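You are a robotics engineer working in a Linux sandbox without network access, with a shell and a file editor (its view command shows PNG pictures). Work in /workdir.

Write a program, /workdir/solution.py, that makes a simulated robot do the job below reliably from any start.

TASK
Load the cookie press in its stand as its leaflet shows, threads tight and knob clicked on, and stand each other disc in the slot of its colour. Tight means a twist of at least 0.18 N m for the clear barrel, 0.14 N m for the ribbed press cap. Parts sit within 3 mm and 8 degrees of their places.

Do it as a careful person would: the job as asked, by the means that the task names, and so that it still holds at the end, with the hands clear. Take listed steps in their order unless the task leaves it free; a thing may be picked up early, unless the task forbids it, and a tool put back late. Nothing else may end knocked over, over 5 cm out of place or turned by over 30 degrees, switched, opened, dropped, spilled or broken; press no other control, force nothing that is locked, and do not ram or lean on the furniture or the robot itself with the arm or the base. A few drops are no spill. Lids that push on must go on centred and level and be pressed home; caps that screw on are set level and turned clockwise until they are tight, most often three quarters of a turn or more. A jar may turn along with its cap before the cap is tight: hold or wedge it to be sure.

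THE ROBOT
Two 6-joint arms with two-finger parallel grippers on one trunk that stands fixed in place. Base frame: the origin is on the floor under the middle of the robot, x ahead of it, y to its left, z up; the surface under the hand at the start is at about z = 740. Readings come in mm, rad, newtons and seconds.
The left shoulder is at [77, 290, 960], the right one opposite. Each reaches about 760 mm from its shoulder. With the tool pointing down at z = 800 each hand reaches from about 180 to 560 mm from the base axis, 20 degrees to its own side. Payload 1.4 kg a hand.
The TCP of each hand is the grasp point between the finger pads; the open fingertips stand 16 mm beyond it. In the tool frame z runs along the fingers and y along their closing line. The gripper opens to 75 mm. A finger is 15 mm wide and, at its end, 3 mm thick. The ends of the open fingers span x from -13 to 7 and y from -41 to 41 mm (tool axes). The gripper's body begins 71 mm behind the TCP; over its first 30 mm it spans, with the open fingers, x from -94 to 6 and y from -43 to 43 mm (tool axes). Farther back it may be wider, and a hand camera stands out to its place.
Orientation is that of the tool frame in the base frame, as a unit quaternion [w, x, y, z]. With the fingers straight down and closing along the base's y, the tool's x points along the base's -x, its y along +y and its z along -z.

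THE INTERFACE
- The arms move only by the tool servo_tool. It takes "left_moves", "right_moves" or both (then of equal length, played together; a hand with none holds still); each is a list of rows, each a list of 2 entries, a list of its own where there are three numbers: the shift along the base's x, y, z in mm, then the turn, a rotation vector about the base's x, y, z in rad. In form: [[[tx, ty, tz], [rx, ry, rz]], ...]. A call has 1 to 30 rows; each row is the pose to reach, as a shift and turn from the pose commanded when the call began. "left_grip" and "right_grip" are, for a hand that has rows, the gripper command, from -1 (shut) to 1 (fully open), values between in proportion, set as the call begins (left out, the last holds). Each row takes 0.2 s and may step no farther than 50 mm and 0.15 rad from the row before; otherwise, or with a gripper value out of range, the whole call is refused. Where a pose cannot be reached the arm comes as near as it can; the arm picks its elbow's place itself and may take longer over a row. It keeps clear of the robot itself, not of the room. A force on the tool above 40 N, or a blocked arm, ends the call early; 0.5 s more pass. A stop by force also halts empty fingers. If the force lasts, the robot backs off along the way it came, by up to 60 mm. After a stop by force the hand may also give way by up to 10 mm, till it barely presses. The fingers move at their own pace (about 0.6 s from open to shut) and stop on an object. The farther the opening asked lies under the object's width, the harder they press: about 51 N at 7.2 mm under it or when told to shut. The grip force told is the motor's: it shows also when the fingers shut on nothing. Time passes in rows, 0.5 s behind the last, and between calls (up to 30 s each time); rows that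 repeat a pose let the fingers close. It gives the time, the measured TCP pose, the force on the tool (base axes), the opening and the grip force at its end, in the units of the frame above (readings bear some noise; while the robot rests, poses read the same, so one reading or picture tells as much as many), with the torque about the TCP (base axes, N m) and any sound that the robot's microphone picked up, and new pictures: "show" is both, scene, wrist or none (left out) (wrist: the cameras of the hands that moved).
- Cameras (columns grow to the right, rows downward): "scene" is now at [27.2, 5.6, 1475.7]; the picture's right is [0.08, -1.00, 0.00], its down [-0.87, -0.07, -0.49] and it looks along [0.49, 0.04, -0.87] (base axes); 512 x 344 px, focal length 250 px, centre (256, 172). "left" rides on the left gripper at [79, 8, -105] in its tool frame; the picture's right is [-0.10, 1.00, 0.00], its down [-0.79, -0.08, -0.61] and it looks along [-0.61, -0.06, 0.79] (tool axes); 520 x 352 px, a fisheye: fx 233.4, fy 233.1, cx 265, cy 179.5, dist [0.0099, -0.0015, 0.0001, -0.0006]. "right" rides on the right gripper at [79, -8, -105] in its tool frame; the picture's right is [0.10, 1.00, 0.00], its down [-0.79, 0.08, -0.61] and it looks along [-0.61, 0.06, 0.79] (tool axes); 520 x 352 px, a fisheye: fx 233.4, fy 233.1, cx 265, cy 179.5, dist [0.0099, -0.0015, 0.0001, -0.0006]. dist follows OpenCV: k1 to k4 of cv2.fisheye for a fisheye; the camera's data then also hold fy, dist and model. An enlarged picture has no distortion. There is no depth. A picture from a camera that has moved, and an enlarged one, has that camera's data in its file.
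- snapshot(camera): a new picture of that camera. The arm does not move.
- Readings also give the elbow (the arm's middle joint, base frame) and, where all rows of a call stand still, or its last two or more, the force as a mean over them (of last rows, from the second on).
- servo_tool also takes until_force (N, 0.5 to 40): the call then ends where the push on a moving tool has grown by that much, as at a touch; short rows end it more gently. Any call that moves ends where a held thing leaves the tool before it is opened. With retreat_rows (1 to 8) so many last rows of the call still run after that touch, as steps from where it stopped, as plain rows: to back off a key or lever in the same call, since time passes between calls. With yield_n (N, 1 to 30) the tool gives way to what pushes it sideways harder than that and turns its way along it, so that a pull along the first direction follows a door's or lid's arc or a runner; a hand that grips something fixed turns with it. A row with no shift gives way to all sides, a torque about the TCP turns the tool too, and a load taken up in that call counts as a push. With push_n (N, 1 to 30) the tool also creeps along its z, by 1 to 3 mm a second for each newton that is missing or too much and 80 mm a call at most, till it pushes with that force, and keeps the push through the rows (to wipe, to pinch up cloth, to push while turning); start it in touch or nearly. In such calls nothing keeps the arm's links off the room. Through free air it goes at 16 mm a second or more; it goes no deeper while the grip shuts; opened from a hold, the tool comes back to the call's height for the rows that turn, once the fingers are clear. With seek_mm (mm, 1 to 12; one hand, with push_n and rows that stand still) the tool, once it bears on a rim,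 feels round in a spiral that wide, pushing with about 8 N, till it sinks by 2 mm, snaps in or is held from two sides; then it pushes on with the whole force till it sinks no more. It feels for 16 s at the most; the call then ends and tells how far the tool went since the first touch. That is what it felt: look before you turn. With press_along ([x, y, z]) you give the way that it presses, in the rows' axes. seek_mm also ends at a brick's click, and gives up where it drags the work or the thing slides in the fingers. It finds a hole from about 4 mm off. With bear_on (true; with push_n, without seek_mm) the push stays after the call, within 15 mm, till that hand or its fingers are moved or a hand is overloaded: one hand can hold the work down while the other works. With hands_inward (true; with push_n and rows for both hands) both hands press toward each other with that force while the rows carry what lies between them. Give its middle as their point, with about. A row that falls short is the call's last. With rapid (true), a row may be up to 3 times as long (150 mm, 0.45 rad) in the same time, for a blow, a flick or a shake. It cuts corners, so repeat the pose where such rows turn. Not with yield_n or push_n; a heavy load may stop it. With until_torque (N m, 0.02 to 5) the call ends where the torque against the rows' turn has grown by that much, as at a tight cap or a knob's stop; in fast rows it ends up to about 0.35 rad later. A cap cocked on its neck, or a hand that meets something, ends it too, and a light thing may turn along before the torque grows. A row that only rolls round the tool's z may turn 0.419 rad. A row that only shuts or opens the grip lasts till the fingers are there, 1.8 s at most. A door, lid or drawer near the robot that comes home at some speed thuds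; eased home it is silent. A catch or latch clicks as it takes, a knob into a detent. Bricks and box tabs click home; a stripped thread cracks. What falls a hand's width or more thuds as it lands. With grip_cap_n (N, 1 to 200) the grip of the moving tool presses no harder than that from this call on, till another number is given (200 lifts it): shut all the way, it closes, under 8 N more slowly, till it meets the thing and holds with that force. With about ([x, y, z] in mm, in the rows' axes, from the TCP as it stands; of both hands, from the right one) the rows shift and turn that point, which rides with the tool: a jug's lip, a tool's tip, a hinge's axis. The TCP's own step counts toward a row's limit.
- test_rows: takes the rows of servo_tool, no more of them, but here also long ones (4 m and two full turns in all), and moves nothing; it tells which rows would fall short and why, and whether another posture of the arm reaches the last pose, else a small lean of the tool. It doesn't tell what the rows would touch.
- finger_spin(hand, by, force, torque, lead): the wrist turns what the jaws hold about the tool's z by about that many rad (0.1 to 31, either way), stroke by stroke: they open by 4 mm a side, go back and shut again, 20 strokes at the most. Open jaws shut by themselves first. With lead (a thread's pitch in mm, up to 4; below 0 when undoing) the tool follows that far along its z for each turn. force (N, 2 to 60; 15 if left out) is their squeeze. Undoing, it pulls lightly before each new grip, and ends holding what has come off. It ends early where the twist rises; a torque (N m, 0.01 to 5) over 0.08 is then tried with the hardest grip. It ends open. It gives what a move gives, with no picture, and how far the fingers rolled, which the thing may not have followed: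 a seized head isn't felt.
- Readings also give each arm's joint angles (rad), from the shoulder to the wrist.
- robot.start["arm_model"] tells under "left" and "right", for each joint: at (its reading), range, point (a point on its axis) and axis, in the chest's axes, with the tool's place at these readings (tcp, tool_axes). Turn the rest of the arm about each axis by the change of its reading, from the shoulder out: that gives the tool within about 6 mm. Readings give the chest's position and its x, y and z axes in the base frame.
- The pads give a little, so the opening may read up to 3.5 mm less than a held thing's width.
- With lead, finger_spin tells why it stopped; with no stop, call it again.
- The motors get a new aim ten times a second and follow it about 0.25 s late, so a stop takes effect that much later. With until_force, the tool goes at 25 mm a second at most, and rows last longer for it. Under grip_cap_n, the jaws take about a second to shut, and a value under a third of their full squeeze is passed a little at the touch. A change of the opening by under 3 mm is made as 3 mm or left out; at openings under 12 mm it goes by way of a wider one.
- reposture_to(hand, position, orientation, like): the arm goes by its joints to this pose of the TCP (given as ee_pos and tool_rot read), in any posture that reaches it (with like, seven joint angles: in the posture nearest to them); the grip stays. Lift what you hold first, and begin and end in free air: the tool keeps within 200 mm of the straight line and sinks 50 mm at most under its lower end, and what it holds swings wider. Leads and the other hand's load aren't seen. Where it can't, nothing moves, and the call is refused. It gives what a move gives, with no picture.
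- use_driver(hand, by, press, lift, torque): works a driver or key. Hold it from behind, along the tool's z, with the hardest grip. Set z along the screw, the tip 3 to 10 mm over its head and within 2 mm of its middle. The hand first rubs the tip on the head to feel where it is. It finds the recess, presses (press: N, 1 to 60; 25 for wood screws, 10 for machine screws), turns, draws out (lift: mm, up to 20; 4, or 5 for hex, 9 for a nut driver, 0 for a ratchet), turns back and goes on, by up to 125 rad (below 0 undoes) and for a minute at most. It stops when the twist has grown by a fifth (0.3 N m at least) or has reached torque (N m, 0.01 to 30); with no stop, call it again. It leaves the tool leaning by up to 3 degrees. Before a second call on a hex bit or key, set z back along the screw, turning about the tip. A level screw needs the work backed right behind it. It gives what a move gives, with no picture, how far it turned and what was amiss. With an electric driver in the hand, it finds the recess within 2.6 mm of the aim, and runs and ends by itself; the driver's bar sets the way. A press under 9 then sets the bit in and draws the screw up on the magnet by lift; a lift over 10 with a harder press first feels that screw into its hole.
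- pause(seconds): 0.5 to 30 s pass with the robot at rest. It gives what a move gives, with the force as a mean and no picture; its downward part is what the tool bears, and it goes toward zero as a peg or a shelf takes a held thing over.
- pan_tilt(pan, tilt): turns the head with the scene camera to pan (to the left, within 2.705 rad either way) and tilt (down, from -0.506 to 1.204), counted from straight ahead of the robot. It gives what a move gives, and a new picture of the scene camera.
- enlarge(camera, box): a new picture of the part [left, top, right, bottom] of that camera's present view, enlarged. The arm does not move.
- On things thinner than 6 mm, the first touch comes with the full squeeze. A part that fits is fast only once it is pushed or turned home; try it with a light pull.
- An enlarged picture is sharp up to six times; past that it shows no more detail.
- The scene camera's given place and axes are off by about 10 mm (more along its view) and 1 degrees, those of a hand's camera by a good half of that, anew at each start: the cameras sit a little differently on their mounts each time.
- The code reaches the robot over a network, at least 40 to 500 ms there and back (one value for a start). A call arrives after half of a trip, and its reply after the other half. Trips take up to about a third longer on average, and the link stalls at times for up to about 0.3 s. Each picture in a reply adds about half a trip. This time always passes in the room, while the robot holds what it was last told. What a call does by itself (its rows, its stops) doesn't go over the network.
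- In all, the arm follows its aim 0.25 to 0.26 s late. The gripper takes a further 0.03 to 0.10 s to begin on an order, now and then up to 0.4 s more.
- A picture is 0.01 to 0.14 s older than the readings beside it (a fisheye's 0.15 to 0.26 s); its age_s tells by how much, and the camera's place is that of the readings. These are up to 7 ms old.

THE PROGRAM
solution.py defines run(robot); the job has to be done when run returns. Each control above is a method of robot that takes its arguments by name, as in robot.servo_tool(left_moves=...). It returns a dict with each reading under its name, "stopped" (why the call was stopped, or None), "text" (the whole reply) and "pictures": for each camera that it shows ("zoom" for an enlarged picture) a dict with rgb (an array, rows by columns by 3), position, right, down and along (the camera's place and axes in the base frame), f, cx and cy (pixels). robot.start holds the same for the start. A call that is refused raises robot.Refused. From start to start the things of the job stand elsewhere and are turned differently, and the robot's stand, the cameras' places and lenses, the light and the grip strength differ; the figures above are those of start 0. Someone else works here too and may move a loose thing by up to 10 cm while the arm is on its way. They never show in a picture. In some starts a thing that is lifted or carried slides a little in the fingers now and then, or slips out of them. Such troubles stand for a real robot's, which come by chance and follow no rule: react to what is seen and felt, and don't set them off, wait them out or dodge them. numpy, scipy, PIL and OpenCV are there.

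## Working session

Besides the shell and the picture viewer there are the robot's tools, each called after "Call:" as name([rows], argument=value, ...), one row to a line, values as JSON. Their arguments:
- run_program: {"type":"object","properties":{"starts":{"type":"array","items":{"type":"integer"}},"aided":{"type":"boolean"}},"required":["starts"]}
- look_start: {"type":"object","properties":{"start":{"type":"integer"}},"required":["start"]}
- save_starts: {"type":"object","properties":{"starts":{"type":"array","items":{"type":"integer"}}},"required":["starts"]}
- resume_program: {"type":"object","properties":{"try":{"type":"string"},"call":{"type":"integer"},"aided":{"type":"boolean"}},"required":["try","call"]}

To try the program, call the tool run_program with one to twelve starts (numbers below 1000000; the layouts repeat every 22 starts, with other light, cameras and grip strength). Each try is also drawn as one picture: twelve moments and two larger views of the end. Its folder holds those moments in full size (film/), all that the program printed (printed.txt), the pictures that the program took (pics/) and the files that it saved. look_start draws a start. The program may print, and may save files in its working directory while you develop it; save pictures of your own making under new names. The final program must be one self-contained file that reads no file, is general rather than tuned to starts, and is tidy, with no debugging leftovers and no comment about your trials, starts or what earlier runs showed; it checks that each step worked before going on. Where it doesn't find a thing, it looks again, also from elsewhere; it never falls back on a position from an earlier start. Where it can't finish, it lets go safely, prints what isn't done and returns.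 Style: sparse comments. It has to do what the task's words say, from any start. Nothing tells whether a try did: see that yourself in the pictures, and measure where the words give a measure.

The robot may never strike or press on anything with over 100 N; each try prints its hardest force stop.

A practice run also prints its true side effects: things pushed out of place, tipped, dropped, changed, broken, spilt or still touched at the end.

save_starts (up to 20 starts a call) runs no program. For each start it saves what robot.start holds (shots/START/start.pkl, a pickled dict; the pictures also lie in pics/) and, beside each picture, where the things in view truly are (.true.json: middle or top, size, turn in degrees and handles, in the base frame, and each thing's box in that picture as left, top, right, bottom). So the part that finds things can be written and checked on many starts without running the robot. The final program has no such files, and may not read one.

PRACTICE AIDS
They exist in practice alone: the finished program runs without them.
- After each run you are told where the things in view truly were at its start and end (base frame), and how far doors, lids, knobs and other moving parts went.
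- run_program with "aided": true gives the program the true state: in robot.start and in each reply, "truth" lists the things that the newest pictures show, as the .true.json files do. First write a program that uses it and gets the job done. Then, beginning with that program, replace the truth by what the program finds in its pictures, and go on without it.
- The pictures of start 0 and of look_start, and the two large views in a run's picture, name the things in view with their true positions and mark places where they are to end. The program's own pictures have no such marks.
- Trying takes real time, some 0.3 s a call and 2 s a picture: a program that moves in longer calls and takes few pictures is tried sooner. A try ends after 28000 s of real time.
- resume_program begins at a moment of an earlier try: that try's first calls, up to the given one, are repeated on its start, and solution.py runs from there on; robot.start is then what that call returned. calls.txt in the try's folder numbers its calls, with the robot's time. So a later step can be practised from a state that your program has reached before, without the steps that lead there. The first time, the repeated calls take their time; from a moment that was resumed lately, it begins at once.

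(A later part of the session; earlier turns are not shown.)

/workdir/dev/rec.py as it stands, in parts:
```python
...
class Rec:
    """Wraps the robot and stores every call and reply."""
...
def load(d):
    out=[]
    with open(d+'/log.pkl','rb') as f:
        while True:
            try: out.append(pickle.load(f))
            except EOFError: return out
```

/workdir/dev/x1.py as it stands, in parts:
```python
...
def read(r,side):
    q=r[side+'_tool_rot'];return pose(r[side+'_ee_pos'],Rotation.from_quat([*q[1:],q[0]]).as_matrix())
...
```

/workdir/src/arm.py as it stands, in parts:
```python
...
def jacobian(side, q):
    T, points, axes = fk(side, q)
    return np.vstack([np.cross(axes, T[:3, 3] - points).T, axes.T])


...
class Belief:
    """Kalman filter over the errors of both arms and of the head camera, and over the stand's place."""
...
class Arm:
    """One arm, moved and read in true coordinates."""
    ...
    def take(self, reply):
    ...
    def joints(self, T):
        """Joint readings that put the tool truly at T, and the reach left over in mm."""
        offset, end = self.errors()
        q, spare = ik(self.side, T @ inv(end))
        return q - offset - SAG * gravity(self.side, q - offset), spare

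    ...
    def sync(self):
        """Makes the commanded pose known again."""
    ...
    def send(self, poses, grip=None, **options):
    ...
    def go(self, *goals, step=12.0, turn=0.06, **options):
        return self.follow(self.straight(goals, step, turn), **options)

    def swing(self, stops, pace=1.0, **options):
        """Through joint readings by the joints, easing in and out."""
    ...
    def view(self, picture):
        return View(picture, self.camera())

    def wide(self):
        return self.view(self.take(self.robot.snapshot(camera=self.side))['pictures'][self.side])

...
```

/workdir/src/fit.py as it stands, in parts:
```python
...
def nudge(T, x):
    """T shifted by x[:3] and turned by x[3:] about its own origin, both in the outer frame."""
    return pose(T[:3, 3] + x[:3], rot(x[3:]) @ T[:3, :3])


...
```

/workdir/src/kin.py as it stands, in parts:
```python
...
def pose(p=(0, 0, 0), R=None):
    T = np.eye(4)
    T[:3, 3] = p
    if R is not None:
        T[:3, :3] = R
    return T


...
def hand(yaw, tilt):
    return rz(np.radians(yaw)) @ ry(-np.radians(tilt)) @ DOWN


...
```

```bash
cd /workdir; python3 - <<'E'
s=open('src/arm.py').read()
s=s.replace("return self.view(self.take(self.robot.snapshot(camera=self.side))['pictures'][self.side])","return self.view(self.robot.snapshot(camera=self.side)['pictures'][self.side])")
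open('src/arm.py','w').write(s)
E
cat dev/rec.py dev/truth.py dev/mont.py dev/bundle.py; for d in runs/009_start*; do echo $d $(stat -c '%y' $d/printed.txt) $(stat -c '%w' $d); done; ls runs/009_start1 runs/009_start1/pics
```

```text
import pickle,os
class Rec:
    """Wraps the robot and stores every call and reply."""
    def __init__(s,robot):
        s._r=robot;s.start=robot.start;s.Refused=robot.Refused;s.n=0;s.tag=None
        s._f=open('log.pkl','wb');pickle.dump(('start',{},robot.start,None),s._f)
    def __getattr__(s,name):
        f=getattr(s._r,name)
        def call(**kw):
            r=f(**kw);s.n+=1
            pickle.dump((name,kw,r,s.tag),s._f);s._f.flush();s.tag=None
            return r
        return call
def load(d):
    out=[]
    with open(d+'/log.pkl','rb') as f:
        while True:
            try: out.append(pickle.load(f))
            except EOFError: return out
import json,numpy as np
def truth(s):
    seen={}
    for c in ['scene','left','right']:
        for x in json.load(open(f'/workdir/shots/{s}/pics/000_{c}.true.json'))['things']: seen[x['name']]=x
    return seen
import sys,glob
from PIL import Image, ImageDraw
def mont(fs,out,cols=3,scale=1):
    ims=[Image.open(f).convert('RGB') for f in fs]
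    w=int(max(i.width for i in ims)*scale);h=int(max(i.height for i in ims)*scale)
    rows=(len(ims)+cols-1)//cols
    M=Image.new('RGB',(w*min(cols,len(ims)),h*rows))
    for k,(i,f) in enumerate(zip(ims,fs)):
        i=i.resize((int(i.width*scale),int(i.height*scale)),Image.LANCZOS)
        ImageDraw.Draw(i).text((2,2),f.split('/')[-1][:-4],fill=(0,255,255))
        M.paste(i,((k%cols)*w,(k//cols)*h))
    M.save(out)
if __name__=='__main__':
    cols=int(sys.argv[1]);sc=float(sys.argv[2]);mont(sys.argv[3:],'/tmp/a.png',cols,sc)
import sys;sys.path[:0]=['/workdir/src','/workdir/dev']
from fit import *
from scipy.optimize import least_squares
np.set_printoptions(precision=2,suppress=True,linewidth=200,sign=' ')
class Idx:
    def __init__(s,sh): s.sh=sh;s.solids=sh.solids
    def edges(s,eye):
        E=s.sh.edges(eye);return np.hstack([E,np.arange(len(E))[:,None]])
def bundle(make,p,free,obs,reaches=(2,1.2,.8,.5,.4),prior=None):
    """obs: dicts with views (list), T, B."""
    p=dict(p)
    for reach in reaches:
        cache={}
        rows=[];rs=[];ws=[];sc=[];n=len(free)+6*len(obs)
        for j,o in enumerate(obs):
            for v in o['views']:
                a=getattr(v,'args',())
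                if a not in cache: cache[a]=make(*a,**p),[make(*a,**{**p,k:p[k]+.02}) for k in free]
                sh,ds=cache[a]
                T=o['T'];E,uv,nn=visible(Idx(sh),v,T,o['B'])
                if len(E)<4: continue
                P=apply(T,E[:,:3]);pm=v.f/np.median(np.linalg.norm(P-v.T[:3,3],axis=1));w=max(reach*pm,1.6)
                off,st=match(v,E,uv,nn,w)
                G=np.stack([((v.px(P+.1*a)-uv)*nn).sum(1)*10 for a in np.eye(3)],1)
                J=np.zeros((len(E),n));J[:,len(free)+6*j:][:,:6]=np.hstack([G,np.cross(P-T[:3,3],G)])
                eye=apply(inv(T),v.T[:3,3]);ix=E[:,13].astype(int)
                for k,d in enumerate(ds): J[:,k]=((apply(T,d.edges(eye)[ix,:3])-P)*G).sum(1)/.02
                rows.append(J);rs.append(off);ws.append(E[:,12]*np.clip((st-3)/12,0,1));sc.append(np.full(len(E),w*.3))
        J,r,w,sc=map(np.concatenate,(rows,rs,ws,sc));x=np.zeros(n)
        I0=np.diag([.3]*len(free)+list(prior if prior is not None else [1e-3,1e-3,1e-3,10,10,10])*len(obs));x0=np.r_[np.zeros(len(free)),np.concatenate([between(o['T'],o.get('T0',o['T'])) for o in obs])]
        for _ in range(8):
            e=(r-J@x)/sc;k=w/(1+e*e)**2/sc**2;H=J.T@(J*k[:,None])+I0;x=np.linalg.solve(H,J.T@(k*r)+I0@x0)
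        for k,nm in enumerate(free): p[nm]+=x[k]
        for j,o in enumerate(obs): o['T']=nudge(o['T'],x[len(free)+6*j:][:6])
    sd=np.sqrt(np.diag(np.linalg.inv(H)))
    print(' '.join(f'{k}={p[k]:.2f}({sd[i]:.2f})' for i,k in enumerate(free)),'inl',((abs(e)<1.5)&(w>.2)).mean().round(2),'mad px',np.median(abs(e*sc)).round(3))
    return p

import inspect
def defaults(f): return {k:v.default for k,v in inspect.signature(f).parameters.items() if v.default is not inspect._empty}
def draw(v,shape,T,blocks=(),im=None,k=1,col=(0,255,255)):
    if im is None: im=cv2.resize(v.rgb,None,fx=k,fy=k,interpolation=cv2.INTER_CUBIC)
    E,uv,n=visible(shape,v,T,blocks)
    for u in uv: cv2.circle(im,tuple(int(round(a)) for a in ((u+.5)*k-.5)*16),12,col,-1,cv2.LINE_AA,4)
    return im
def tile(ims,cols=3,size=520,out='/tmp/a.png'):
    from PIL import Image
    rows=(len(ims)+cols-1)//cols;M=Image.new('RGB',(size*min(cols,len(ims)),size*rows))
    for i,a in enumerate(ims):
        a=Image.fromarray(a);k=size/max(a.size);M.paste(a.resize((int(a.width*k),int(a.height*k)),Image.LANCZOS),(i%cols*size,i//cols*size))
    M.save(out)
def crop(v,shape,T,blocks=(),size=520,m=15):
    E,uv,n=visible(shape,v,T,blocks)
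    if len(uv)==0: return v.rgb
    c=(uv.min(0)+uv.max(0))/2;h=(uv.max(0)-uv.min(0)).max()/2+m;k=size/2/h
    im=cv2.warpAffine(v.rgb,np.array([[k,0,size/2-k*c[0]],[0,k,size/2-k*c[1]]]),(size,size),flags=cv2.INTER_CUBIC)
    for u in uv: cv2.circle(im,tuple(int(round(a)) for a in ((u-c)*k+size/2)*16),14,(0,255,255),-1,cv2.LINE_AA,4)
    return im
runs/009_start1 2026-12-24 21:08:42.796935173 +0000 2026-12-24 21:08:05.648933606 +0000
runs/009_start12 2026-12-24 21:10:14.356939035 +0000 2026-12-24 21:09:52.860938128 +0000
runs/009_start14 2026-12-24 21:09:29.768937154 +0000 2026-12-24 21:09:00.284935911 +0000
runs/009_start17 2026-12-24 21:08:44.828935259 +0000 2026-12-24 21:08:05.064933582 +0000
runs/009_start2 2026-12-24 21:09:35.576937399 +0000 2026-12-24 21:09:13.224936457 +0000
runs/009_start20 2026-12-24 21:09:40.720937616 +0000 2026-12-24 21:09:15.624936558 +0000
runs/009_start21 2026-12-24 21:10:14.004939020 +0000 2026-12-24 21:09:47.356937896 +0000
runs/009_start3 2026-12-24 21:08:45.056935269 +0000 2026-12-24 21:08:04.248933547 +0000
runs/009_start4 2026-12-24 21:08:29.636934618 +0000 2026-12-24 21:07:54.736933146 +0000
runs/009_start6 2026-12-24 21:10:10.960938892 +0000 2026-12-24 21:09:48.620937950 +0000
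runs/009_start8 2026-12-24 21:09:40.552937609 +0000 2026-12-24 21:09:15.268936543 +0000
runs/009_start9 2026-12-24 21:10:15.308939075 +0000 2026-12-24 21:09:52.132938098 +0000
runs/009_start1:
calls.txt
film
film.png
log.pkl
pics
printed.txt
solution.py

runs/009_start1/pics:
000_left.json
000_left.png
000_right.json
000_right.png
000_scene.json
000_scene.png
002_zoom.json
002_zoom.png
006_zoom.json
006_zoom.png
008_scene.json
008_scene.png
009_zoom.json
009_zoom.png
010_zoom.json
010_zoom.png
012_left.json
012_left.png
```

Call:
run_program(starts=[15], aided=true)

```text
start 15: the program ran to its end; ended at 68 s after 49 calls; force stops 0; side effects: none; picture: runs/010_start15/film.png
truly, at the start (base frame, mm): slate press stand middle [405.0, 15.0, 755.0], turned -90.0 degrees; nozzle ring middle [522.0, 163.0, 750.0], turned 11.0 degrees; tree disc middle [444.0, 370.0, 759.0], turned -91.0 degrees; chilled dough log middle [457.0, -205.0, 765.0], turned -154.0 degrees; press piston middle [349.0, -212.0, 779.0], turned -101.0 degrees; star disc middle [505.0, 5.0, 769.0], turned -4.0 degrees; heart disc middle [510.0, 77.0, 769.0], turned -4.0 degrees; fish disc middle [503.0, -31.0, 769.0], turned -4.0 degrees; shell disc middle [508.0, 41.0, 769.0], turned -4.0 degrees; clear barrel middle [390.0, 223.0, 764.0], turned 174.0 degrees; ribbed press cap middle [285.0, 96.0, 748.0], turned 103.0 degrees; black palm knob middle [608.0, -249.0, 754.0], turned -66.0 degrees; dough coaster middle [325.0, -285.0, 742.0], turned 90.0 degrees; white disc holder middle [507.0, 23.0, 749.0], turned -94.0 degrees; disc rest middle [444.0, 370.0, 749.0], turned 89.0 degrees; purple round plug middle [413.0, 444.0, 746.0], turned -90.0 degrees
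truly, at the end (base frame, mm): slate press stand middle [405.0, 15.0, 755.0], turned -90.0 degrees; nozzle ring middle [522.0, 163.0, 750.0], turned 11.0 degrees; tree disc middle [444.0, 370.0, 759.0], turned -91.0 degrees; chilled dough log middle [457.0, -205.0, 765.0], turned -154.0 degrees; press piston middle [349.0, -212.0, 779.0], turned -101.0 degrees; star disc middle [505.0, 5.0, 769.0], turned -4.0 degrees; heart disc middle [510.0, 77.0, 769.0], turned -4.0 degrees; fish disc middle [503.0, -31.0, 769.0], turned -4.0 degrees; shell disc middle [508.0, 41.0, 769.0], turned -4.0 degrees; clear barrel middle [390.0, 223.0, 764.0], turned 174.0 degrees; ribbed press cap middle [285.0, 96.0, 748.0], turned 103.0 degrees; black palm knob middle [608.0, -249.0, 754.0], turned -66.0 degrees; purple lead middle [315.0, 470.0, 742.0]; blue lead middle [314.0, 586.0, 742.0]; dough coaster middle [325.0, -285.0, 742.0], turned 90.0 degrees; purple round plug middle [413.0, 444.0, 746.0], turned -90.0 degrees
time_s: 0.8 ['right_joint angles: [0.693, 0.133, 0.0, 1.543, 1.438, 1.557, 0.691]', 'right_elbow: [102.0, -264.9, 1221.9]'] [ 0.11 -0.08  0.09 -0.    0.    0.  ]
fingers True [  73.55    9.32 -100.15]
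[ 122.67  462.85 1016.82] None
time_s: 5.0 ['right_joint angles: [0.693, 0.133, 0.0, 1.543, 1.438, 1.557, 0.691]', 'right_elbow: [102.0, -264.9, 1221.9]'] [0. 0. 0. 0. 0. 0.]
fingers True [  82.86   -3.56 -108.05]
[ 119.24 -461.65 1019.82] None
t 17.112691164016724
left spare 73 e [ 5.48  2.34 -0.71] sup 0.95 213 shift [1.97 2.34 3.31] [ 0.67 -0.73  0.11]
left spare 65 e [-2.03 -0.01 -0.4 ] sup 0.99 286 shift [-1.53 -0.85  0.25] [-0.25 -0.02  0.67]
left spare 64 e [ 1.69 -1.34  1.77] sup 0.89 167 shift [-0.95  2.09 -0.02] [0.64 0.21 1.48]
[ 0.09 -0.32 -0.27  0.51  1.5   1.99] [ 2.43 -0.11 -0.67] [-0.33  1.12 -0.01 -0.    0.    0.02]
  [ 1.6  0.5  1.7 -0.8  0.1  0.   0.   0.5  0.1]
  [ 1.5 -0.2  0.7 -0.6  0.9 -0.4  0.2 -0.   0.2]
  [ 2.1 -3.   3.   1.7 -0.5  0.7 -2.2 -0.3 -0.8]
  [ 0.5 -0.2  0.5 -0.6  0.3  0.7 -0.5  0.3  1.4]
lag [  8.    12.8   10.06  10.35   7.14   4.07  -3.26 -17.13 -16.31  -5.68  -9.21  -9.21]
right spare 71 e [ 0.48 -3.46 -0.91] sup 0.99 247 shift [ -1.62 -20.23  -0.72] [-5.15  0.39  0.29]
right spare 63 e [-0.72 -0.65  0.3 ] sup 0.92 219 shift [ 0.76 -1.14 -0.29] [-0.63 -0.17 -0.23]
right spare 63 e [3.96 1.05 2.32] sup 0.99 284 shift [-1.35  0.44 -0.9 ] [-0.27  0.15 -0.09]
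[-0.4   0.25 -0.1   3.46 -3.45  1.08] [ 1.62  0.58 -0.54] [-8.51 -7.59 -0.05  0.   -0.   -0.02]
  [ 0.4 -0.8  1.1 -0.8  0.1  1.  -0.1 -1.   0. ]
  [ 1.3  0.   1.7  0.3  1.2  2.1  0.3 -0.7 -1. ]
  [-0.9 -0.7 -0.5  0.1 -1.   0.3  0.1  0.9  0.8]
  [-0.4  2.  -0.8  1.3  0.1 -1.4  0.2  1.4 -0.6]
lag [  5.26  12.12  10.18   3.68   9.55   4.88  -4.36 -15.92  -5.39 -10.55  -7.35  -9.42]
t 93.03735041618347
```

```bash
cd /workdir; python3 dev/mont.py 3 1 $(for s in 1 2 3 4 6 8 9 12 14 17 20 21; do echo runs/009_start$s/pics/008_scene.png; done)
```

```text
(no output)
```

View /tmp/a.png

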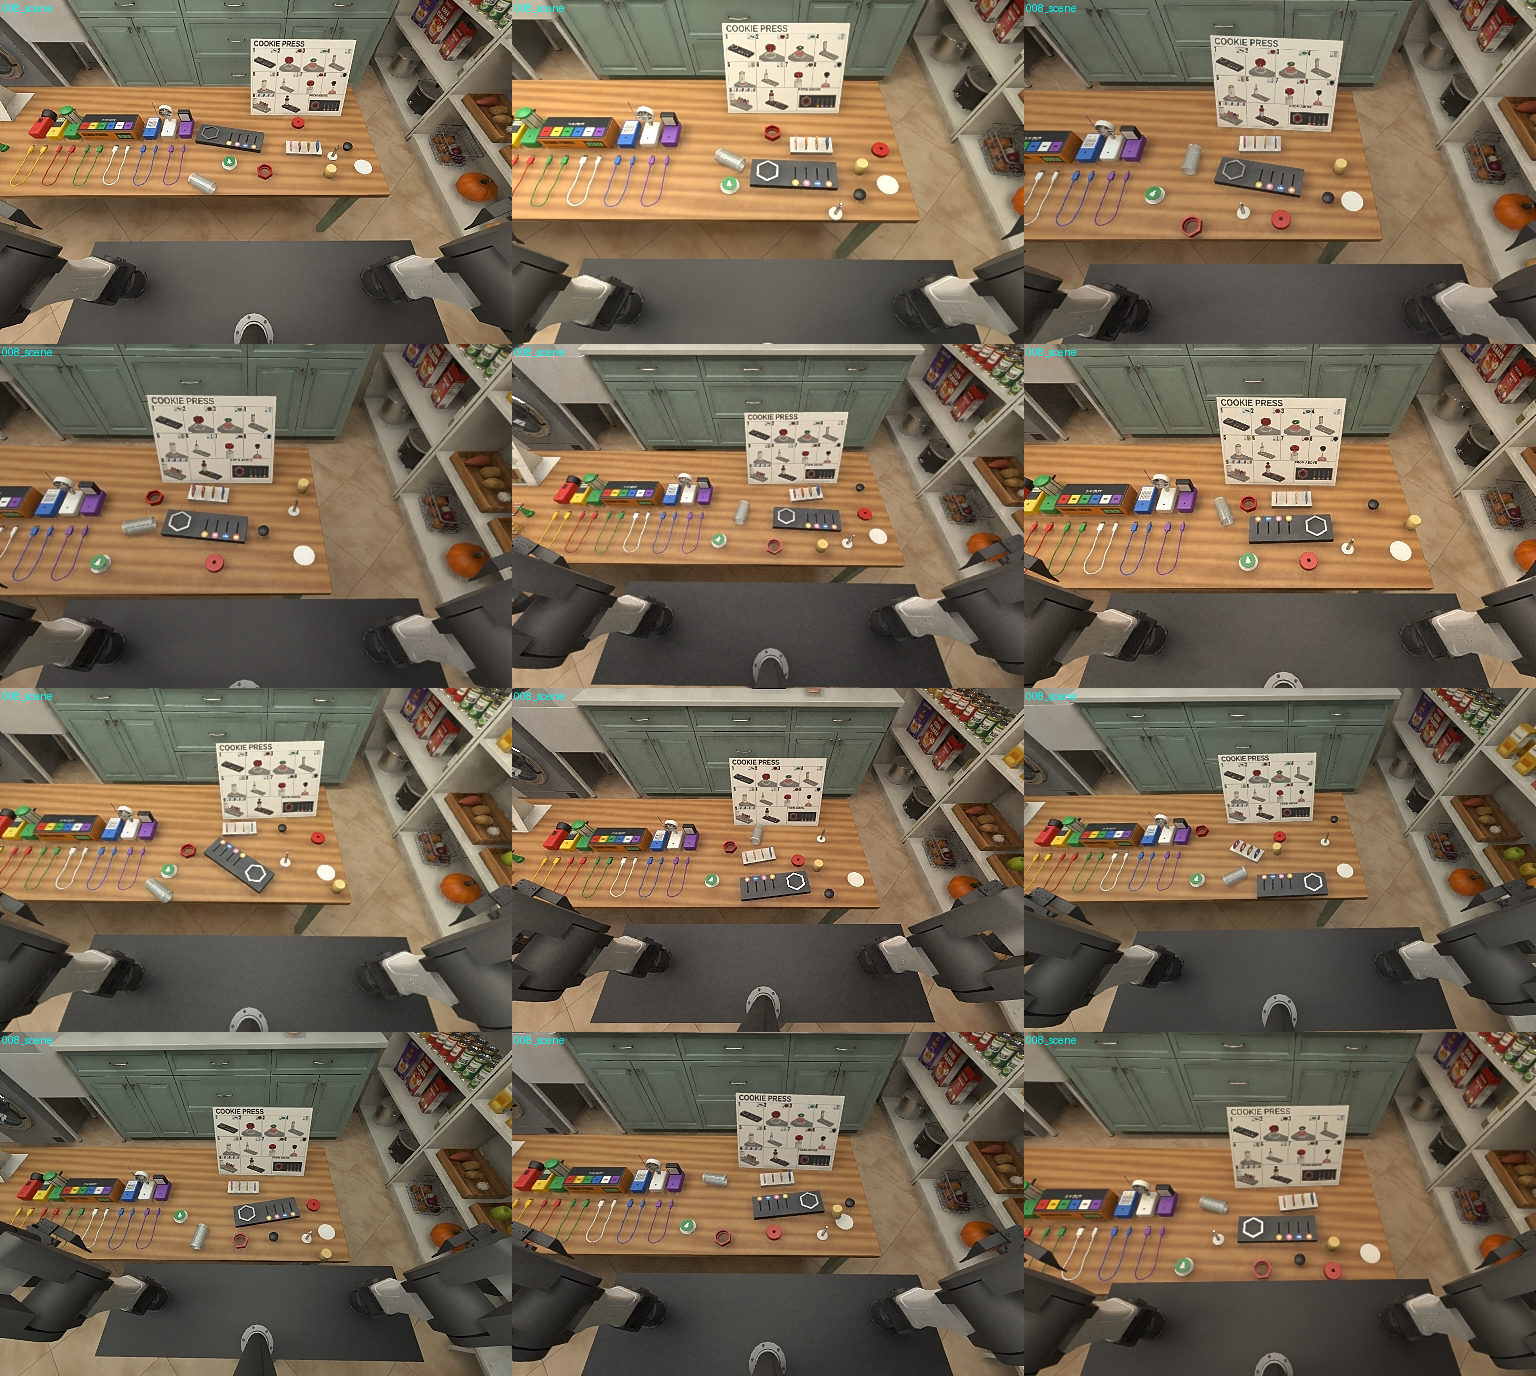

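```bash
cd /workdir; python3 dev/mont.py 4 0.95 $(for s in 1 3 6 9 12 14 17 20; do echo runs/009_start$s/pics/009_zoom.png runs/009_start$s/pics/010_zoom.png; done); python3 - <<'E'
import sys;sys.path[:0]=['/workdir/src','/workdir/dev']
from rec import load
import glob,numpy as np
for s in (1,2,3,4,6,8,9,12,14,17,20,21):
    L=load(f'/workdir/runs/009_start{s}')
    for n,kw,r,t in L:
        if n=='pan_tilt':
            p=r['pictures']['scene'];print(s,p['f'],np.round(p['position']),np.round(p['along'],2),p['rgb'].shape)
E
```

```text
1 209.8 [  30.    0. 1478.] [ 0.52  0.   -0.86] (344, 512, 3)
2 264.8 [  30.   -0. 1478.] [ 0.52 -0.   -0.86] (344, 512, 3)
3 256.3 [  30.    0. 1478.] [ 0.51  0.   -0.86] (344, 512, 3)
4 242.2 [  30.   -0. 1478.] [ 0.52 -0.   -0.86] (344, 512, 3)
6 198.9 [  29.   -0. 1478.] [ 0.51 -0.   -0.86] (344, 512, 3)
8 239.8 [  30.    0. 1478.] [ 0.51  0.   -0.86] (344, 512, 3)
9 216.8 [  30.    0. 1478.] [ 0.51  0.   -0.86] (344, 512, 3)
12 194.0 [  30.    0. 1478.] [ 0.52  0.   -0.86] (344, 512, 3)
14 197.4 [  30.   -0. 1478.] [ 0.52 -0.   -0.86] (344, 512, 3)
17 192.4 [  30.    0. 1477.] [ 0.52  0.   -0.86] (344, 512, 3)
20 212.5 [  30.    0. 1478.] [ 0.52 -0.   -0.86] (344, 512, 3)
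21 227.6 [  31.   -0. 1476.] [ 0.51 -0.   -0.86] (344, 512, 3)
```

View /tmp/a.png

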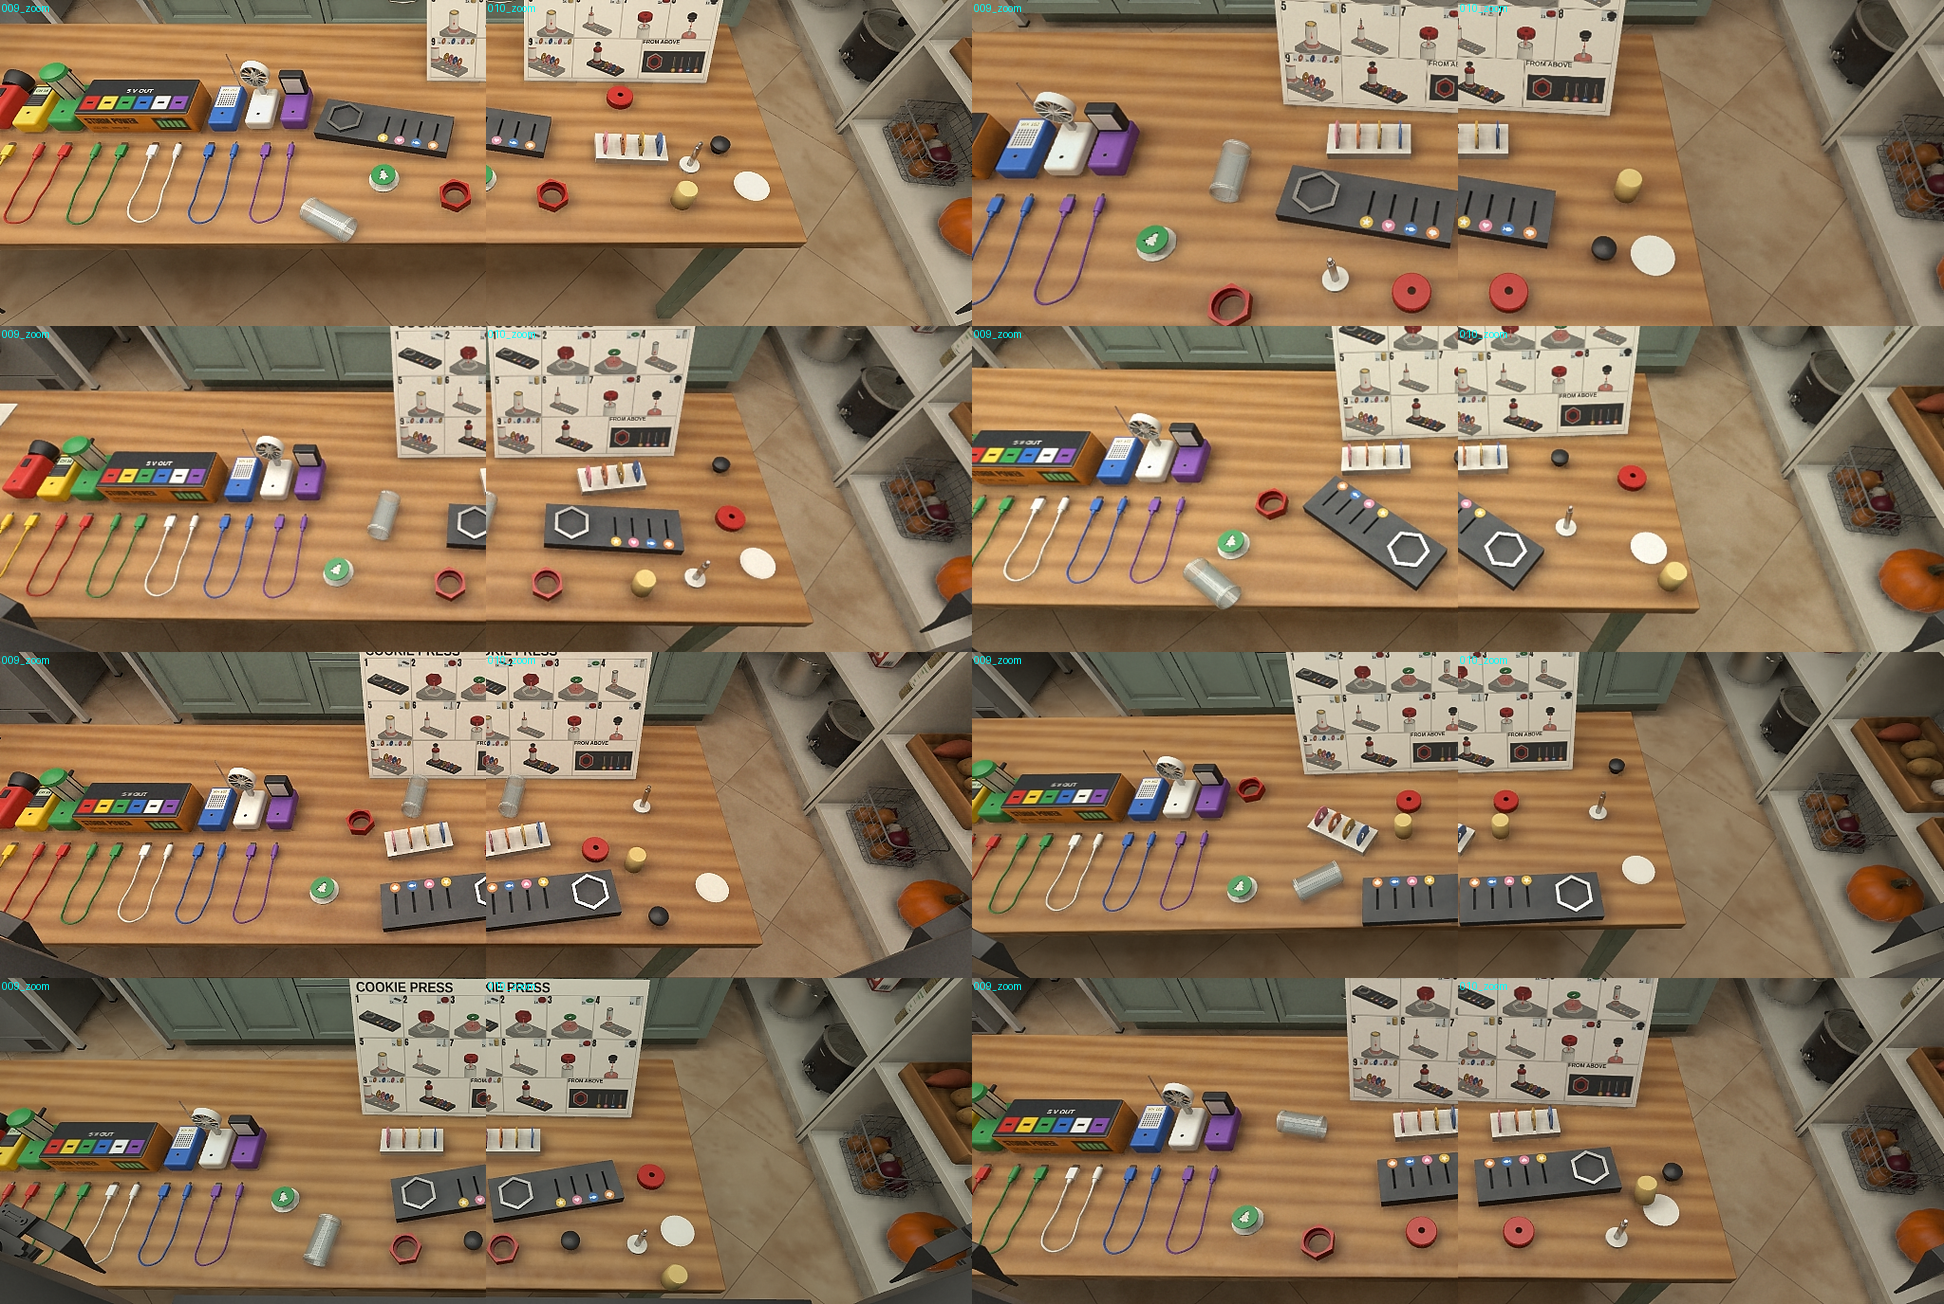

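```bash
cd /workdir; cat > dev/stiff.py <<'E'
import sys;sys.path[:0]=['/workdir/src','/workdir/dev']
from arm import *
from rec import load
np.set_printoptions(precision=3,suppress=True,linewidth=200)
L=load(sys.argv[1])
class R: start=L[0][2]
for side in('left','right'):
    a=Arm(R,side,Belief());cmd=None;D=[];Tq=[]
    for n,kw,r,t in L[1:]:
        if n=='reposture_to' and kw['hand']==side:
            w,x,y,z=kw['orientation'];cmd=pose(kw['position'],Rotation.from_quat([x,y,z,w]).as_matrix())
        elif n=='servo_tool' and side+'_moves' in kw:
            cmd=nudge(cmd,np.ravel(kw[side+'_moves'][-1]))
        else: continue
        a.take(r);J=jacobian(side,a.q).copy();J[:3]/=1000
        tau=J.T@np.r_[r[side+'_force'],r[side+'_wrist_torque']]
        d=ik(side,cmd)[0]-a.q;D.append(d);Tq.append(tau)
        print(side,d*1000,tau,r[side+'_force'])
    D=np.array(D);Tq=np.array(Tq)
    for j in range(6):
        c=np.polyfit(D[:,j],Tq[:,j],1);print(j,c,np.std(Tq[:,j]-np.polyval(c,D[:,j])))
print(r['text'])
E
python3 dev/stiff.py runs/010_start15
```

```text
left [-0.821  0.014  0.282  0.251  1.533  0.089] [ 0.18   0.35   0.142 -0.203  0.144 -0.024] [0.8, 0.3, -1.3]
left [ 11.726 -14.81    6.378  -1.462  -1.459 -10.933] [-0.156 -0.156 -1.342 -0.855 -0.187  0.076] [2.4, 3.3, 2.7]
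left [  1.84   22.65  -23.012  -8.309   1.903  -9.055] [-0.065  0.853  2.456  2.027 -0.085  0.045] [-6.2, 5.0, -0.6]
left [ 4.683 11.132 -3.997  6.144  6.336  6.43 ] [-0.108  0.022  0.23   0.228 -0.107 -0.066] [-0.8, 0.5, 0.1]
left [-2.062 11.789 -1.292  3.5   -9.596 -9.564] [ 0.379 -1.317 -1.977 -1.191  0.079 -0.044] [4.4, -3.0, 2.5]
left [  2.921 -22.405  12.431 -14.48    9.633   8.454] [ 0.056  0.069 -0.969 -0.938 -0.007 -0.065] [3.3, -2.4, -1.0]
left [  2.141 -19.934   8.608  -9.875   5.626   2.49 ] [-0.429 -0.076 -1.39  -1.246 -0.241 -0.012] [3.6, -4.1, -0.9]
left [  6.975 -18.68   -6.205  -7.312  -0.792  -3.592] [-0.275  0.737 -0.132 -0.503 -0.089  0.031] [1.5, -2.1, -2.2]
left [  4.702 -17.872  11.79   -3.87    3.759   0.601] [-0.121 -1.012 -3.122 -2.343 -0.032 -0.105] [7.6, -6.4, 0.5]
left [ -2.798 -17.308   8.688 -12.477  -1.927   2.174] [ 0.201 -1.107 -2.337 -1.511  0.082 -0.108] [5.4, -3.7, 1.4]
left [ -0.514 -14.889  -9.732  -4.092   8.348  -3.146] [-0.46   0.876  0.84   0.301 -0.185  0.04 ] [-1.5, -0.1, -1.9]
left [  2.216   9.838 -14.106  11.115   5.351   0.163] [ 0.009  0.497  1.324  0.927 -0.021 -0.105] [-2.9, 2.8, -0.4]
left [  5.086 -11.117 -26.088  12.295  -5.306  -5.614] [-0.378  1.108  0.305 -0.334 -0.11   0.078] [0.6, -1.8, -3.1]
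left [ -1.208   4.157 -17.827   6.766   4.835   0.678] [ 0.401  0.243 -0.173 -0.305  0.116 -0.042] [1.6, -0.1, -0.9]
left [  3.078   3.057 -11.998  -7.07   -7.141  -3.564] [-0.228  1.149  3.031  2.267 -0.06   0.061] [-7.3, 5.3, -0.7]
left [-2.602 16.887  5.006 -4.488  0.127  7.264] [ 0.083  0.07   1.001  0.922  0.037 -0.097] [-2.6, 2.7, 0.8]
left [-0.719  7.521 -5.402  2.475  3.435  5.186] [-0.304  1.29   2.632  1.721 -0.121  0.008] [-6.0, 4.2, -1.6]
left [ -2.885 -20.476   9.957  -2.951   6.1     3.134] [ 0.018 -0.123 -0.586 -0.517  0.016 -0.008] [1.5, -1.2, -0.3]
left [  8.102 -16.958  15.171  10.213   8.228  -1.952] [-0.16  -0.243 -1.697 -1.109 -0.213  0.092] [2.8, 4.1, 3.3]
0 [-28.569  -0.011] 0.21595880994653877
1 [11.625  0.223] 0.7142733473718376
2 [-91.596  -0.292] 1.2393914401033934
3 [11.264 -0.126] 1.211592986683263
4 [-5.503 -0.041] 0.10586927852425587
5 [-7.127 -0.017] 0.05268865286610009
right [ 0.  0. -0.  0. -0.  0.] [-0.085 -0.175  0.09   0.223 -0.026  0.029] [-0.5, -0.9, 0.4]
right [ -1.305 -10.788  15.068   4.734   5.87    5.824] [ 0.16  -0.009 -1.085 -1.006  0.059 -0.009] [2.1, -3.4, 1.1]
right [ 3.88  12.71  -6.727 -8.129  0.077  4.803] [-0.386 -0.239 -0.179  0.032 -0.068  0.077] [0.9, -0.5, 0.8]
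right [ 2.566  9.473 -4.482  7.893 13.428  8.247] [-0.251 -0.502 -0.948 -0.675 -0.14   0.05 ] [2.3, 1.7, 0.8]
right [  3.002 -17.071   7.974  -3.224 -10.791 -12.068] [-0.254 -0.123 -1.378 -1.351 -0.054 -0.118] [4.6, 3.5, -0.5]
right [ -3.146 -21.586  14.457 -14.981  11.455   4.392] [ 0.273 -0.613 -2.753 -2.218  0.075 -0.081] [6.4, 7.2, -0.3]
right [  3.708 -19.671  -6.623 -11.207   8.735   7.924] [ 0.01   1.098  1.665  1.018 -0.048 -0.056] [-2.8, -2.5, -1.7]
right [  0.207 -17.33    2.89   -3.12    4.099   5.73 ] [-0.065 -0.79  -3.003 -2.321 -0.05  -0.031] [7.4, 7.1, 0.2]
right [  4.306 -17.887  -5.057   5.226   1.189   1.158] [-0.152  1.315  2.332  1.449 -0.175  0.004] [-4.2, -4.4, -2.1]
right [  3.645 -18.805  11.524 -11.637  -5.508   0.547] [-0.544 -0.61  -1.903 -1.4   -0.174  0.113] [5.3, 3.3, 0.3]
right [  0.786 -18.736  -6.57   -8.875   3.34    7.549] [-0.258  1.538  2.401  1.426 -0.167 -0.029] [-3.7, -4.2, -2.4]
right [  2.799 -18.055  -0.088  -4.857  -3.891   5.908] [ 0.219  1.192  1.536  0.765  0.079 -0.047] [-2.6, -1.8, -2.3]
right [ -2.61  -19.475  -0.237   1.247   3.108   4.86 ] [ 0.197  1.561  1.485  0.506  0.025 -0.048] [-1.8, -1.0, -3.5]
right [  1.631 -17.535  14.11  -10.097  -8.405  -4.807] [-0.222  0.173 -0.12  -0.238 -0.101  0.062] [1.0, 0.2, -0.7]
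right [ -1.274 -15.864   9.633  -0.527  -8.096  -0.697] [ 0.073 -0.274 -1.775 -1.518  0.003  0.007] [4.5, 4.6, -0.6]
right [-0.743 18.921  5.226 -8.404 -1.397  1.229] [ 0.323 -0.05   1.282  1.211  0.099 -0.104] [-4.4, -3.0, 1.2]
right [  2.86   20.073 -12.499   5.86   -1.021  -3.937] [-0.443  0.249  1.324  1.077 -0.136  0.1  ] [-2.6, -4.1, 0.3]
right [-1.14  14.091 -5.801 -0.909  5.914  3.302] [ 0.336  1.016  2.33   1.574  0.062 -0.064] [-5.5, -4.1, -1.2]
right [-14.966 -14.082   7.262  15.963  -7.934   2.036] [ 0.239 -0.062 -1.078 -0.857  0.111  0.046] [2.1, -3.0, 1.6]
0 [-36.508  -0.036] 0.21711384915554105
1 [-8.657  0.178] 0.7478865908985476
2 [-140.284    0.307] 1.2651220849536207
3 [ 8.701 -0.101] 1.2451087391774784
4 [-0.137 -0.033] 0.09497045389419319
5 [-0.434 -0.004] 0.06586507129157419
time_s: 67.8
left_ee_pos: [123.4, 464.5, 1019.7]
left_tool_rot: [0.028, -0.567, 0.823, 0.026]
left_force: [1.7, 2.4, 1.3]
left_wrist_torque: [0.04, -0.02, -0.03]
left_width: 75.0
left_grasp_force: 0.0
left_joint angles: [-1.196, -0.251, 0.0, 1.876, 1.442, 1.581, 0.01]
left_elbow: [43.0, 257.0, 1216.0]
right_ee_pos: [122.5, -465.1, 1021.4]
right_tool_rot: [0.029, 0.561, 0.827, -0.03]
right_force: [2.1, -3.0, 1.6]
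right_wrist_torque: [-0.04, 0.02, 0.08]
right_width: 75.0
right_grasp_force: 0.0
right_joint angles: [-1.194, -0.255, 0.0, 1.871, 1.445, 1.585, -0.005]
right_elbow: [43.0, -257.1, 1215.0]
right joints allow a turn about the tool's z of: [2.094, -2.094]
chest position: [0.1, 0.0, 960.1]
chest axes: [[1.0, 0.0, 0.0], [0.0, 1.0, 0.0], [0.0, 0.0, 1.0]]
head pan, tilt: [0.0, 1.03]
```

```bash
cd /workdir; cat > solution.py <<'E'
import sys;sys.path[:0]=['/workdir/src','/workdir/dev']
from arm import *
from rec import Rec
np.set_printoptions(precision=2,suppress=True,linewidth=200)
def run(robot):
    robot=Rec(robot);B=Belief()
    a=Arm(robot,'left',B);a.sync()
    for p,yaw,tilt in (((290,280),0,0),((520,290),0,25)):
        T=pose([*p,800],hand(yaw,tilt));a.swing([a.joints(pose([0,0,80])@T)[0],a.joints(T)[0]],grip=0)
        for z in (765,750,740,730,720,705):
            robot.tag='press';r=a.send([pose([*p,z],hand(yaw,tilt))]*3)
            if r['stopped']: print(r['stopped']);a.sync();break
        for d in ((0,10),(0,20),(0,-10),(0,-20),(0,0),(10,0),(20,0),(-10,0),(-20,0)):
            robot.tag='side';r=a.send([pose([p[0]+d[0],p[1]+d[1],715],hand(yaw,tilt))]*3)
            if r['stopped']: print(r['stopped']);a.sync();break
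        for d in (0.05,0.1,-0.05,-0.1):
            robot.tag='roll';r=a.send([pose([*p,715],hand(yaw,tilt)@rz(d))]*3)
        a.go(pose([0,0,60])@T)
        a.go(pose([0,0,-30])@T)
        robot.tag='push';r=a.send([a.command]*5,push_n=10,press_along=[0,0,-1]);print(r['text'].split('\n')[0:8],r['text'].split('\n')[-6:])
        a.sync();a.go(pose([0,0,60])@T)
E
```

```text
(no output)
```

Call:
run_program(starts=[15], aided=true)

```text
start 15: the program crashed; ended at 22 s after 17 calls; force stops 6, the hardest at 51 N; side effects: none; picture: runs/011_start15/film.png
truly, at the start (base frame, mm): slate press stand middle [405.0, 15.0, 755.0], turned -90.0 degrees; nozzle ring middle [522.0, 163.0, 750.0], turned 11.0 degrees; tree disc middle [444.0, 370.0, 759.0], turned -91.0 degrees; chilled dough log middle [457.0, -205.0, 765.0], turned -154.0 degrees; press piston middle [349.0, -212.0, 779.0], turned -101.0 degrees; star disc middle [505.0, 5.0, 769.0], turned -4.0 degrees; heart disc middle [510.0, 77.0, 769.0], turned -4.0 degrees; fish disc middle [503.0, -31.0, 769.0], turned -4.0 degrees; shell disc middle [508.0, 41.0, 769.0], turned -4.0 degrees; clear barrel middle [390.0, 223.0, 764.0], turned 174.0 degrees; ribbed press cap middle [285.0, 96.0, 748.0], turned 103.0 degrees; black palm knob middle [608.0, -249.0, 754.0], turned -66.0 degrees; dough coaster middle [325.0, -285.0, 742.0], turned 90.0 degrees; white disc holder middle [507.0, 23.0, 749.0], turned -94.0 degrees; disc rest middle [444.0, 370.0, 749.0], turned 89.0 degrees; purple round plug middle [413.0, 444.0, 746.0], turned -90.0 degrees
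truly, at the end (base frame, mm): slate press stand middle [405.0, 15.0, 755.0], turned -90.0 degrees; nozzle ring middle [522.0, 163.0, 750.0], turned 11.0 degrees; tree disc middle [444.0, 370.0, 759.0], turned -91.0 degrees; chilled dough log middle [457.0, -205.0, 765.0], turned -154.0 degrees; press piston middle [349.0, -212.0, 779.0], turned -101.0 degrees; star disc middle [505.0, 5.0, 769.0], turned -4.0 degrees; heart disc middle [510.0, 77.0, 769.0], turned -4.0 degrees; fish disc middle [503.0, -31.0, 769.0], turned -4.0 degrees; shell disc middle [508.0, 41.0, 769.0], turned -4.0 degrees; clear barrel middle [390.0, 223.0, 764.0], turned 174.0 degrees; ribbed press cap middle [285.0, 96.0, 748.0], turned 103.0 degrees; black palm knob middle [608.0, -249.0, 754.0], turned -66.0 degrees; disc rest middle [444.0, 370.0, 749.0], turned 89.0 degrees; purple lead middle [315.0, 470.0, 742.0]; purple round plug middle [413.0, 444.0, 746.0], turned -90.0 degrees; purple flat plug middle [412.0, 496.0, 745.0], turned -90.0 degrees
stopped in row 2 (left hand): the force on the tool passed its limit at 49 N (the readings are from after the stop); the commanded pose is now the measured one
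stopped in row 3 (left hand): the force on the tool passed its limit at 41 N (the readings are from after the stop); the commanded pose is now the measured one
Traceback (most recent call last):
  File "solution.py", line 20, in run
    robot.tag='push';r=a.send([a.command]*5,push_n=10,press_along=[0,0,-1]);print(r['text'].split('\n')[0:8],r['text'].split('\n')[-6:])
                       ~~~~~~^^^^^^^^^^^^^^^^^^^^^^^^^^^^^^^^^^^^^^^^^^^^^^
  File "/workdir/src/arm.py", line 160, in send
    rows = [between(start, T).reshape(2, 3).tolist() for T in poses]
            ~~~~~~~^^^^^^^^^^
  File "/workdir/src/fit.py", line 147, in between
    return np.r_[B[:3, 3] - A[:3, 3], rotvec(B[:3, :3] @ A[:3, :3].T)]
                 ~^^^^^^^
TypeError: 'NoneType' object is not subscriptable
```

```bash
cd /workdir; python3 - <<'E'
import sys;sys.path[:0]=['/workdir/src','/workdir/dev']
from arm import *
from rec import load
np.set_printoptions(precision=1,suppress=True,linewidth=200)
L=load('runs/011_start15')
class R: start=L[0][2]
side='left'
a=Arm(R,side,Belief());cmd=None
for n,kw,r,t in L[1:]:
    if n=='reposture_to':
        w,x,y,z=kw['orientation'];cmd=pose(kw['position'],Rotation.from_quat([x,y,z,w]).as_matrix())
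    else: cmd=nudge(cmd,np.ravel(kw[side+'_moves'][-1]))
    a.take(r)
    print(n[:5],t,r['time_s'],cmd[:3,3],a.read[:3,3],(ik(side,cmd)[0]-a.q)*1000,r['left_force'],r['left_wrist_torque'],(r['stopped'] or '')[:90])
    if r['stopped']: cmd=a.read
E
```

```text
repos None 0.8 [ 297.2  151.3 1014. ] [ 297.3  151.4 1014.1] [-0.8  0.   0.3  0.3  1.5  0.1] [0.8, 0.3, -1.3] [0.0, -0.02, -0.01] 
servo None 3.0 [288.8 283.3 796.2] [290.  282.6 800.2] [-1.1 17.2  0.4 -7.   5.6 -0.1] [0.5, 0.3, 3.3] [-0.01, 0.09, 0.01] 
servo press 4.3 [290. 280. 765.] [292.  281.2 768.6] [ -3.   11.2   6.  -12.   -2.3   4.9] [1.0, 0.6, 2.0] [0.01, 0.04, -0.07] 
servo press 5.5 [290. 280. 750.] [291.8 281.4 754.7] [ -3.1  17.2   4.1 -15.7  -3.4   4.9] [0.1, 0.6, 4.5] [-0.06, -0.14, 0.01] 
servo press 6.7 [290. 280. 740.] [291.8 281.2 753.7] [ -2.7  50.1   8.4 -53.1  -3.1   4.8] [-2.3, 1.5, 15.1] [-0.06, -0.11, -0.04] 
servo press 8.0 [290. 280. 730.] [291.7 281.1 753. ] [ -1.4  82.6  14.6 -95.9  -3.6   5. ] [-6.0, 1.5, 26.5] [-0.03, -0.27, -0.04] 
servo press 9.2 [290. 280. 720.] [289.8 281.4 750.6] [  -2.8  101.    28.1 -149.4   -3.2    4.9] [-3.4, 0.7, 32.8] [0.03, -0.33, -0.04] 
servo press 10.1 [290. 280. 705.] [286.3 282.2 756.6] [  -4.8  173.3   36.  -250.9   -3.2    6.9] [-0.9, -1.1, 1.4] [0.01, 0.14, 0.0] stopped in row 2 (left hand): the force on the tool passed its limit at 49 N (the readings
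repos None 10.9 [286.3 282.2 756.4] [287.7 282.2 756.3] [-0.2  1.  -0.3  5.4 -0.1  0. ] [0.9, -0.2, 0.3] [0.0, 0.04, 0.02] 
servo side 12.0 [290. 290. 715.] [279.7 283.7 756.7] [  12.5  129.9   36.5 -233.5   20.8  -10.5] [-0.3, -0.9, 1.1] [-0.02, 0.1, -0.01] stopped in row 3 (left hand): the force on the tool passed its limit at 41 N (the readings
repos None 12.9 [279.7 283.7 756.8] [281.9 283.4 756.5] [ 0.4  0.5  0.7  7.3  0.3 -0.1] [1.4, -0.3, -1.1] [-0.02, -0.04, 0.01] 
servo roll 13.9 [290. 280. 715.] [278.4 282.4 757.8] [ -12.8  129.7   39.4 -246.6    3.8  -16.2] [2.1, 0.5, 1.2] [-0.01, 0.11, -0.05] stopped in row 3 (left hand): the force on the tool passed its limit at 45 N (the readings
servo roll 15.0 [290. 280. 715.] [280.5 282.9 757.8] [ -17.3  129.1   42.8 -243.8    4.9  -23.1] [0.0, 0.7, 1.7] [-0.03, 0.09, 0.01] stopped in row 3 (left hand): the force on the tool passed its limit at 48 N (the readings
servo roll 16.0 [290.  280.1 715.1] [283.  282.1 757. ] [   9.9  129.4   42.1 -230.7  -11.8   41.7] [2.3, 0.8, 1.0] [-0.01, 0.12, -0.06] stopped in row 3 (left hand): the force on the tool passed its limit at 50 N (the readings
servo roll 17.0 [290.  280.  714.9] [279.7 283.  757.7] [   9.2  131.7   39.8 -242.3  -15.1   44.2] [2.2, 0.0, 2.1] [0.01, 0.09, 0.0] stopped in row 2 (left hand): the force on the tool passed its limit at 51 N (the readings
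servo None 19.5 [296.  276.9 867.4] [302.9 276.4 856.8] [  0.1 -26.  -14.8  60.8  -3.5  -9.6] [0.6, 0.3, -3.3] [0.03, -0.07, 0.04] 
servo None 21.7 [282.  282.9 777.1] [292.4 280.2 777.7] [ 3.3 12.7 -2.5 38.8  6.5 -1. ] [2.2, -0.3, 1.9] [0.01, 0.07, 0.0] 
```

```bash
cd /workdir; ls runs/010_start15/film | head -20; python3 dev/mont.py 2 1 $(ls runs/010_start15/film/* | sed -n '4p;5p;9p;11p')
```

```text
00_0s.png
01_5s.png
02_10s.png
03_17s.png
04_24s.png
05_29s.png
06_44s.png
07_51s.png
08_56s.png
09_61s.png
10_68s.png
11_68s.png
```

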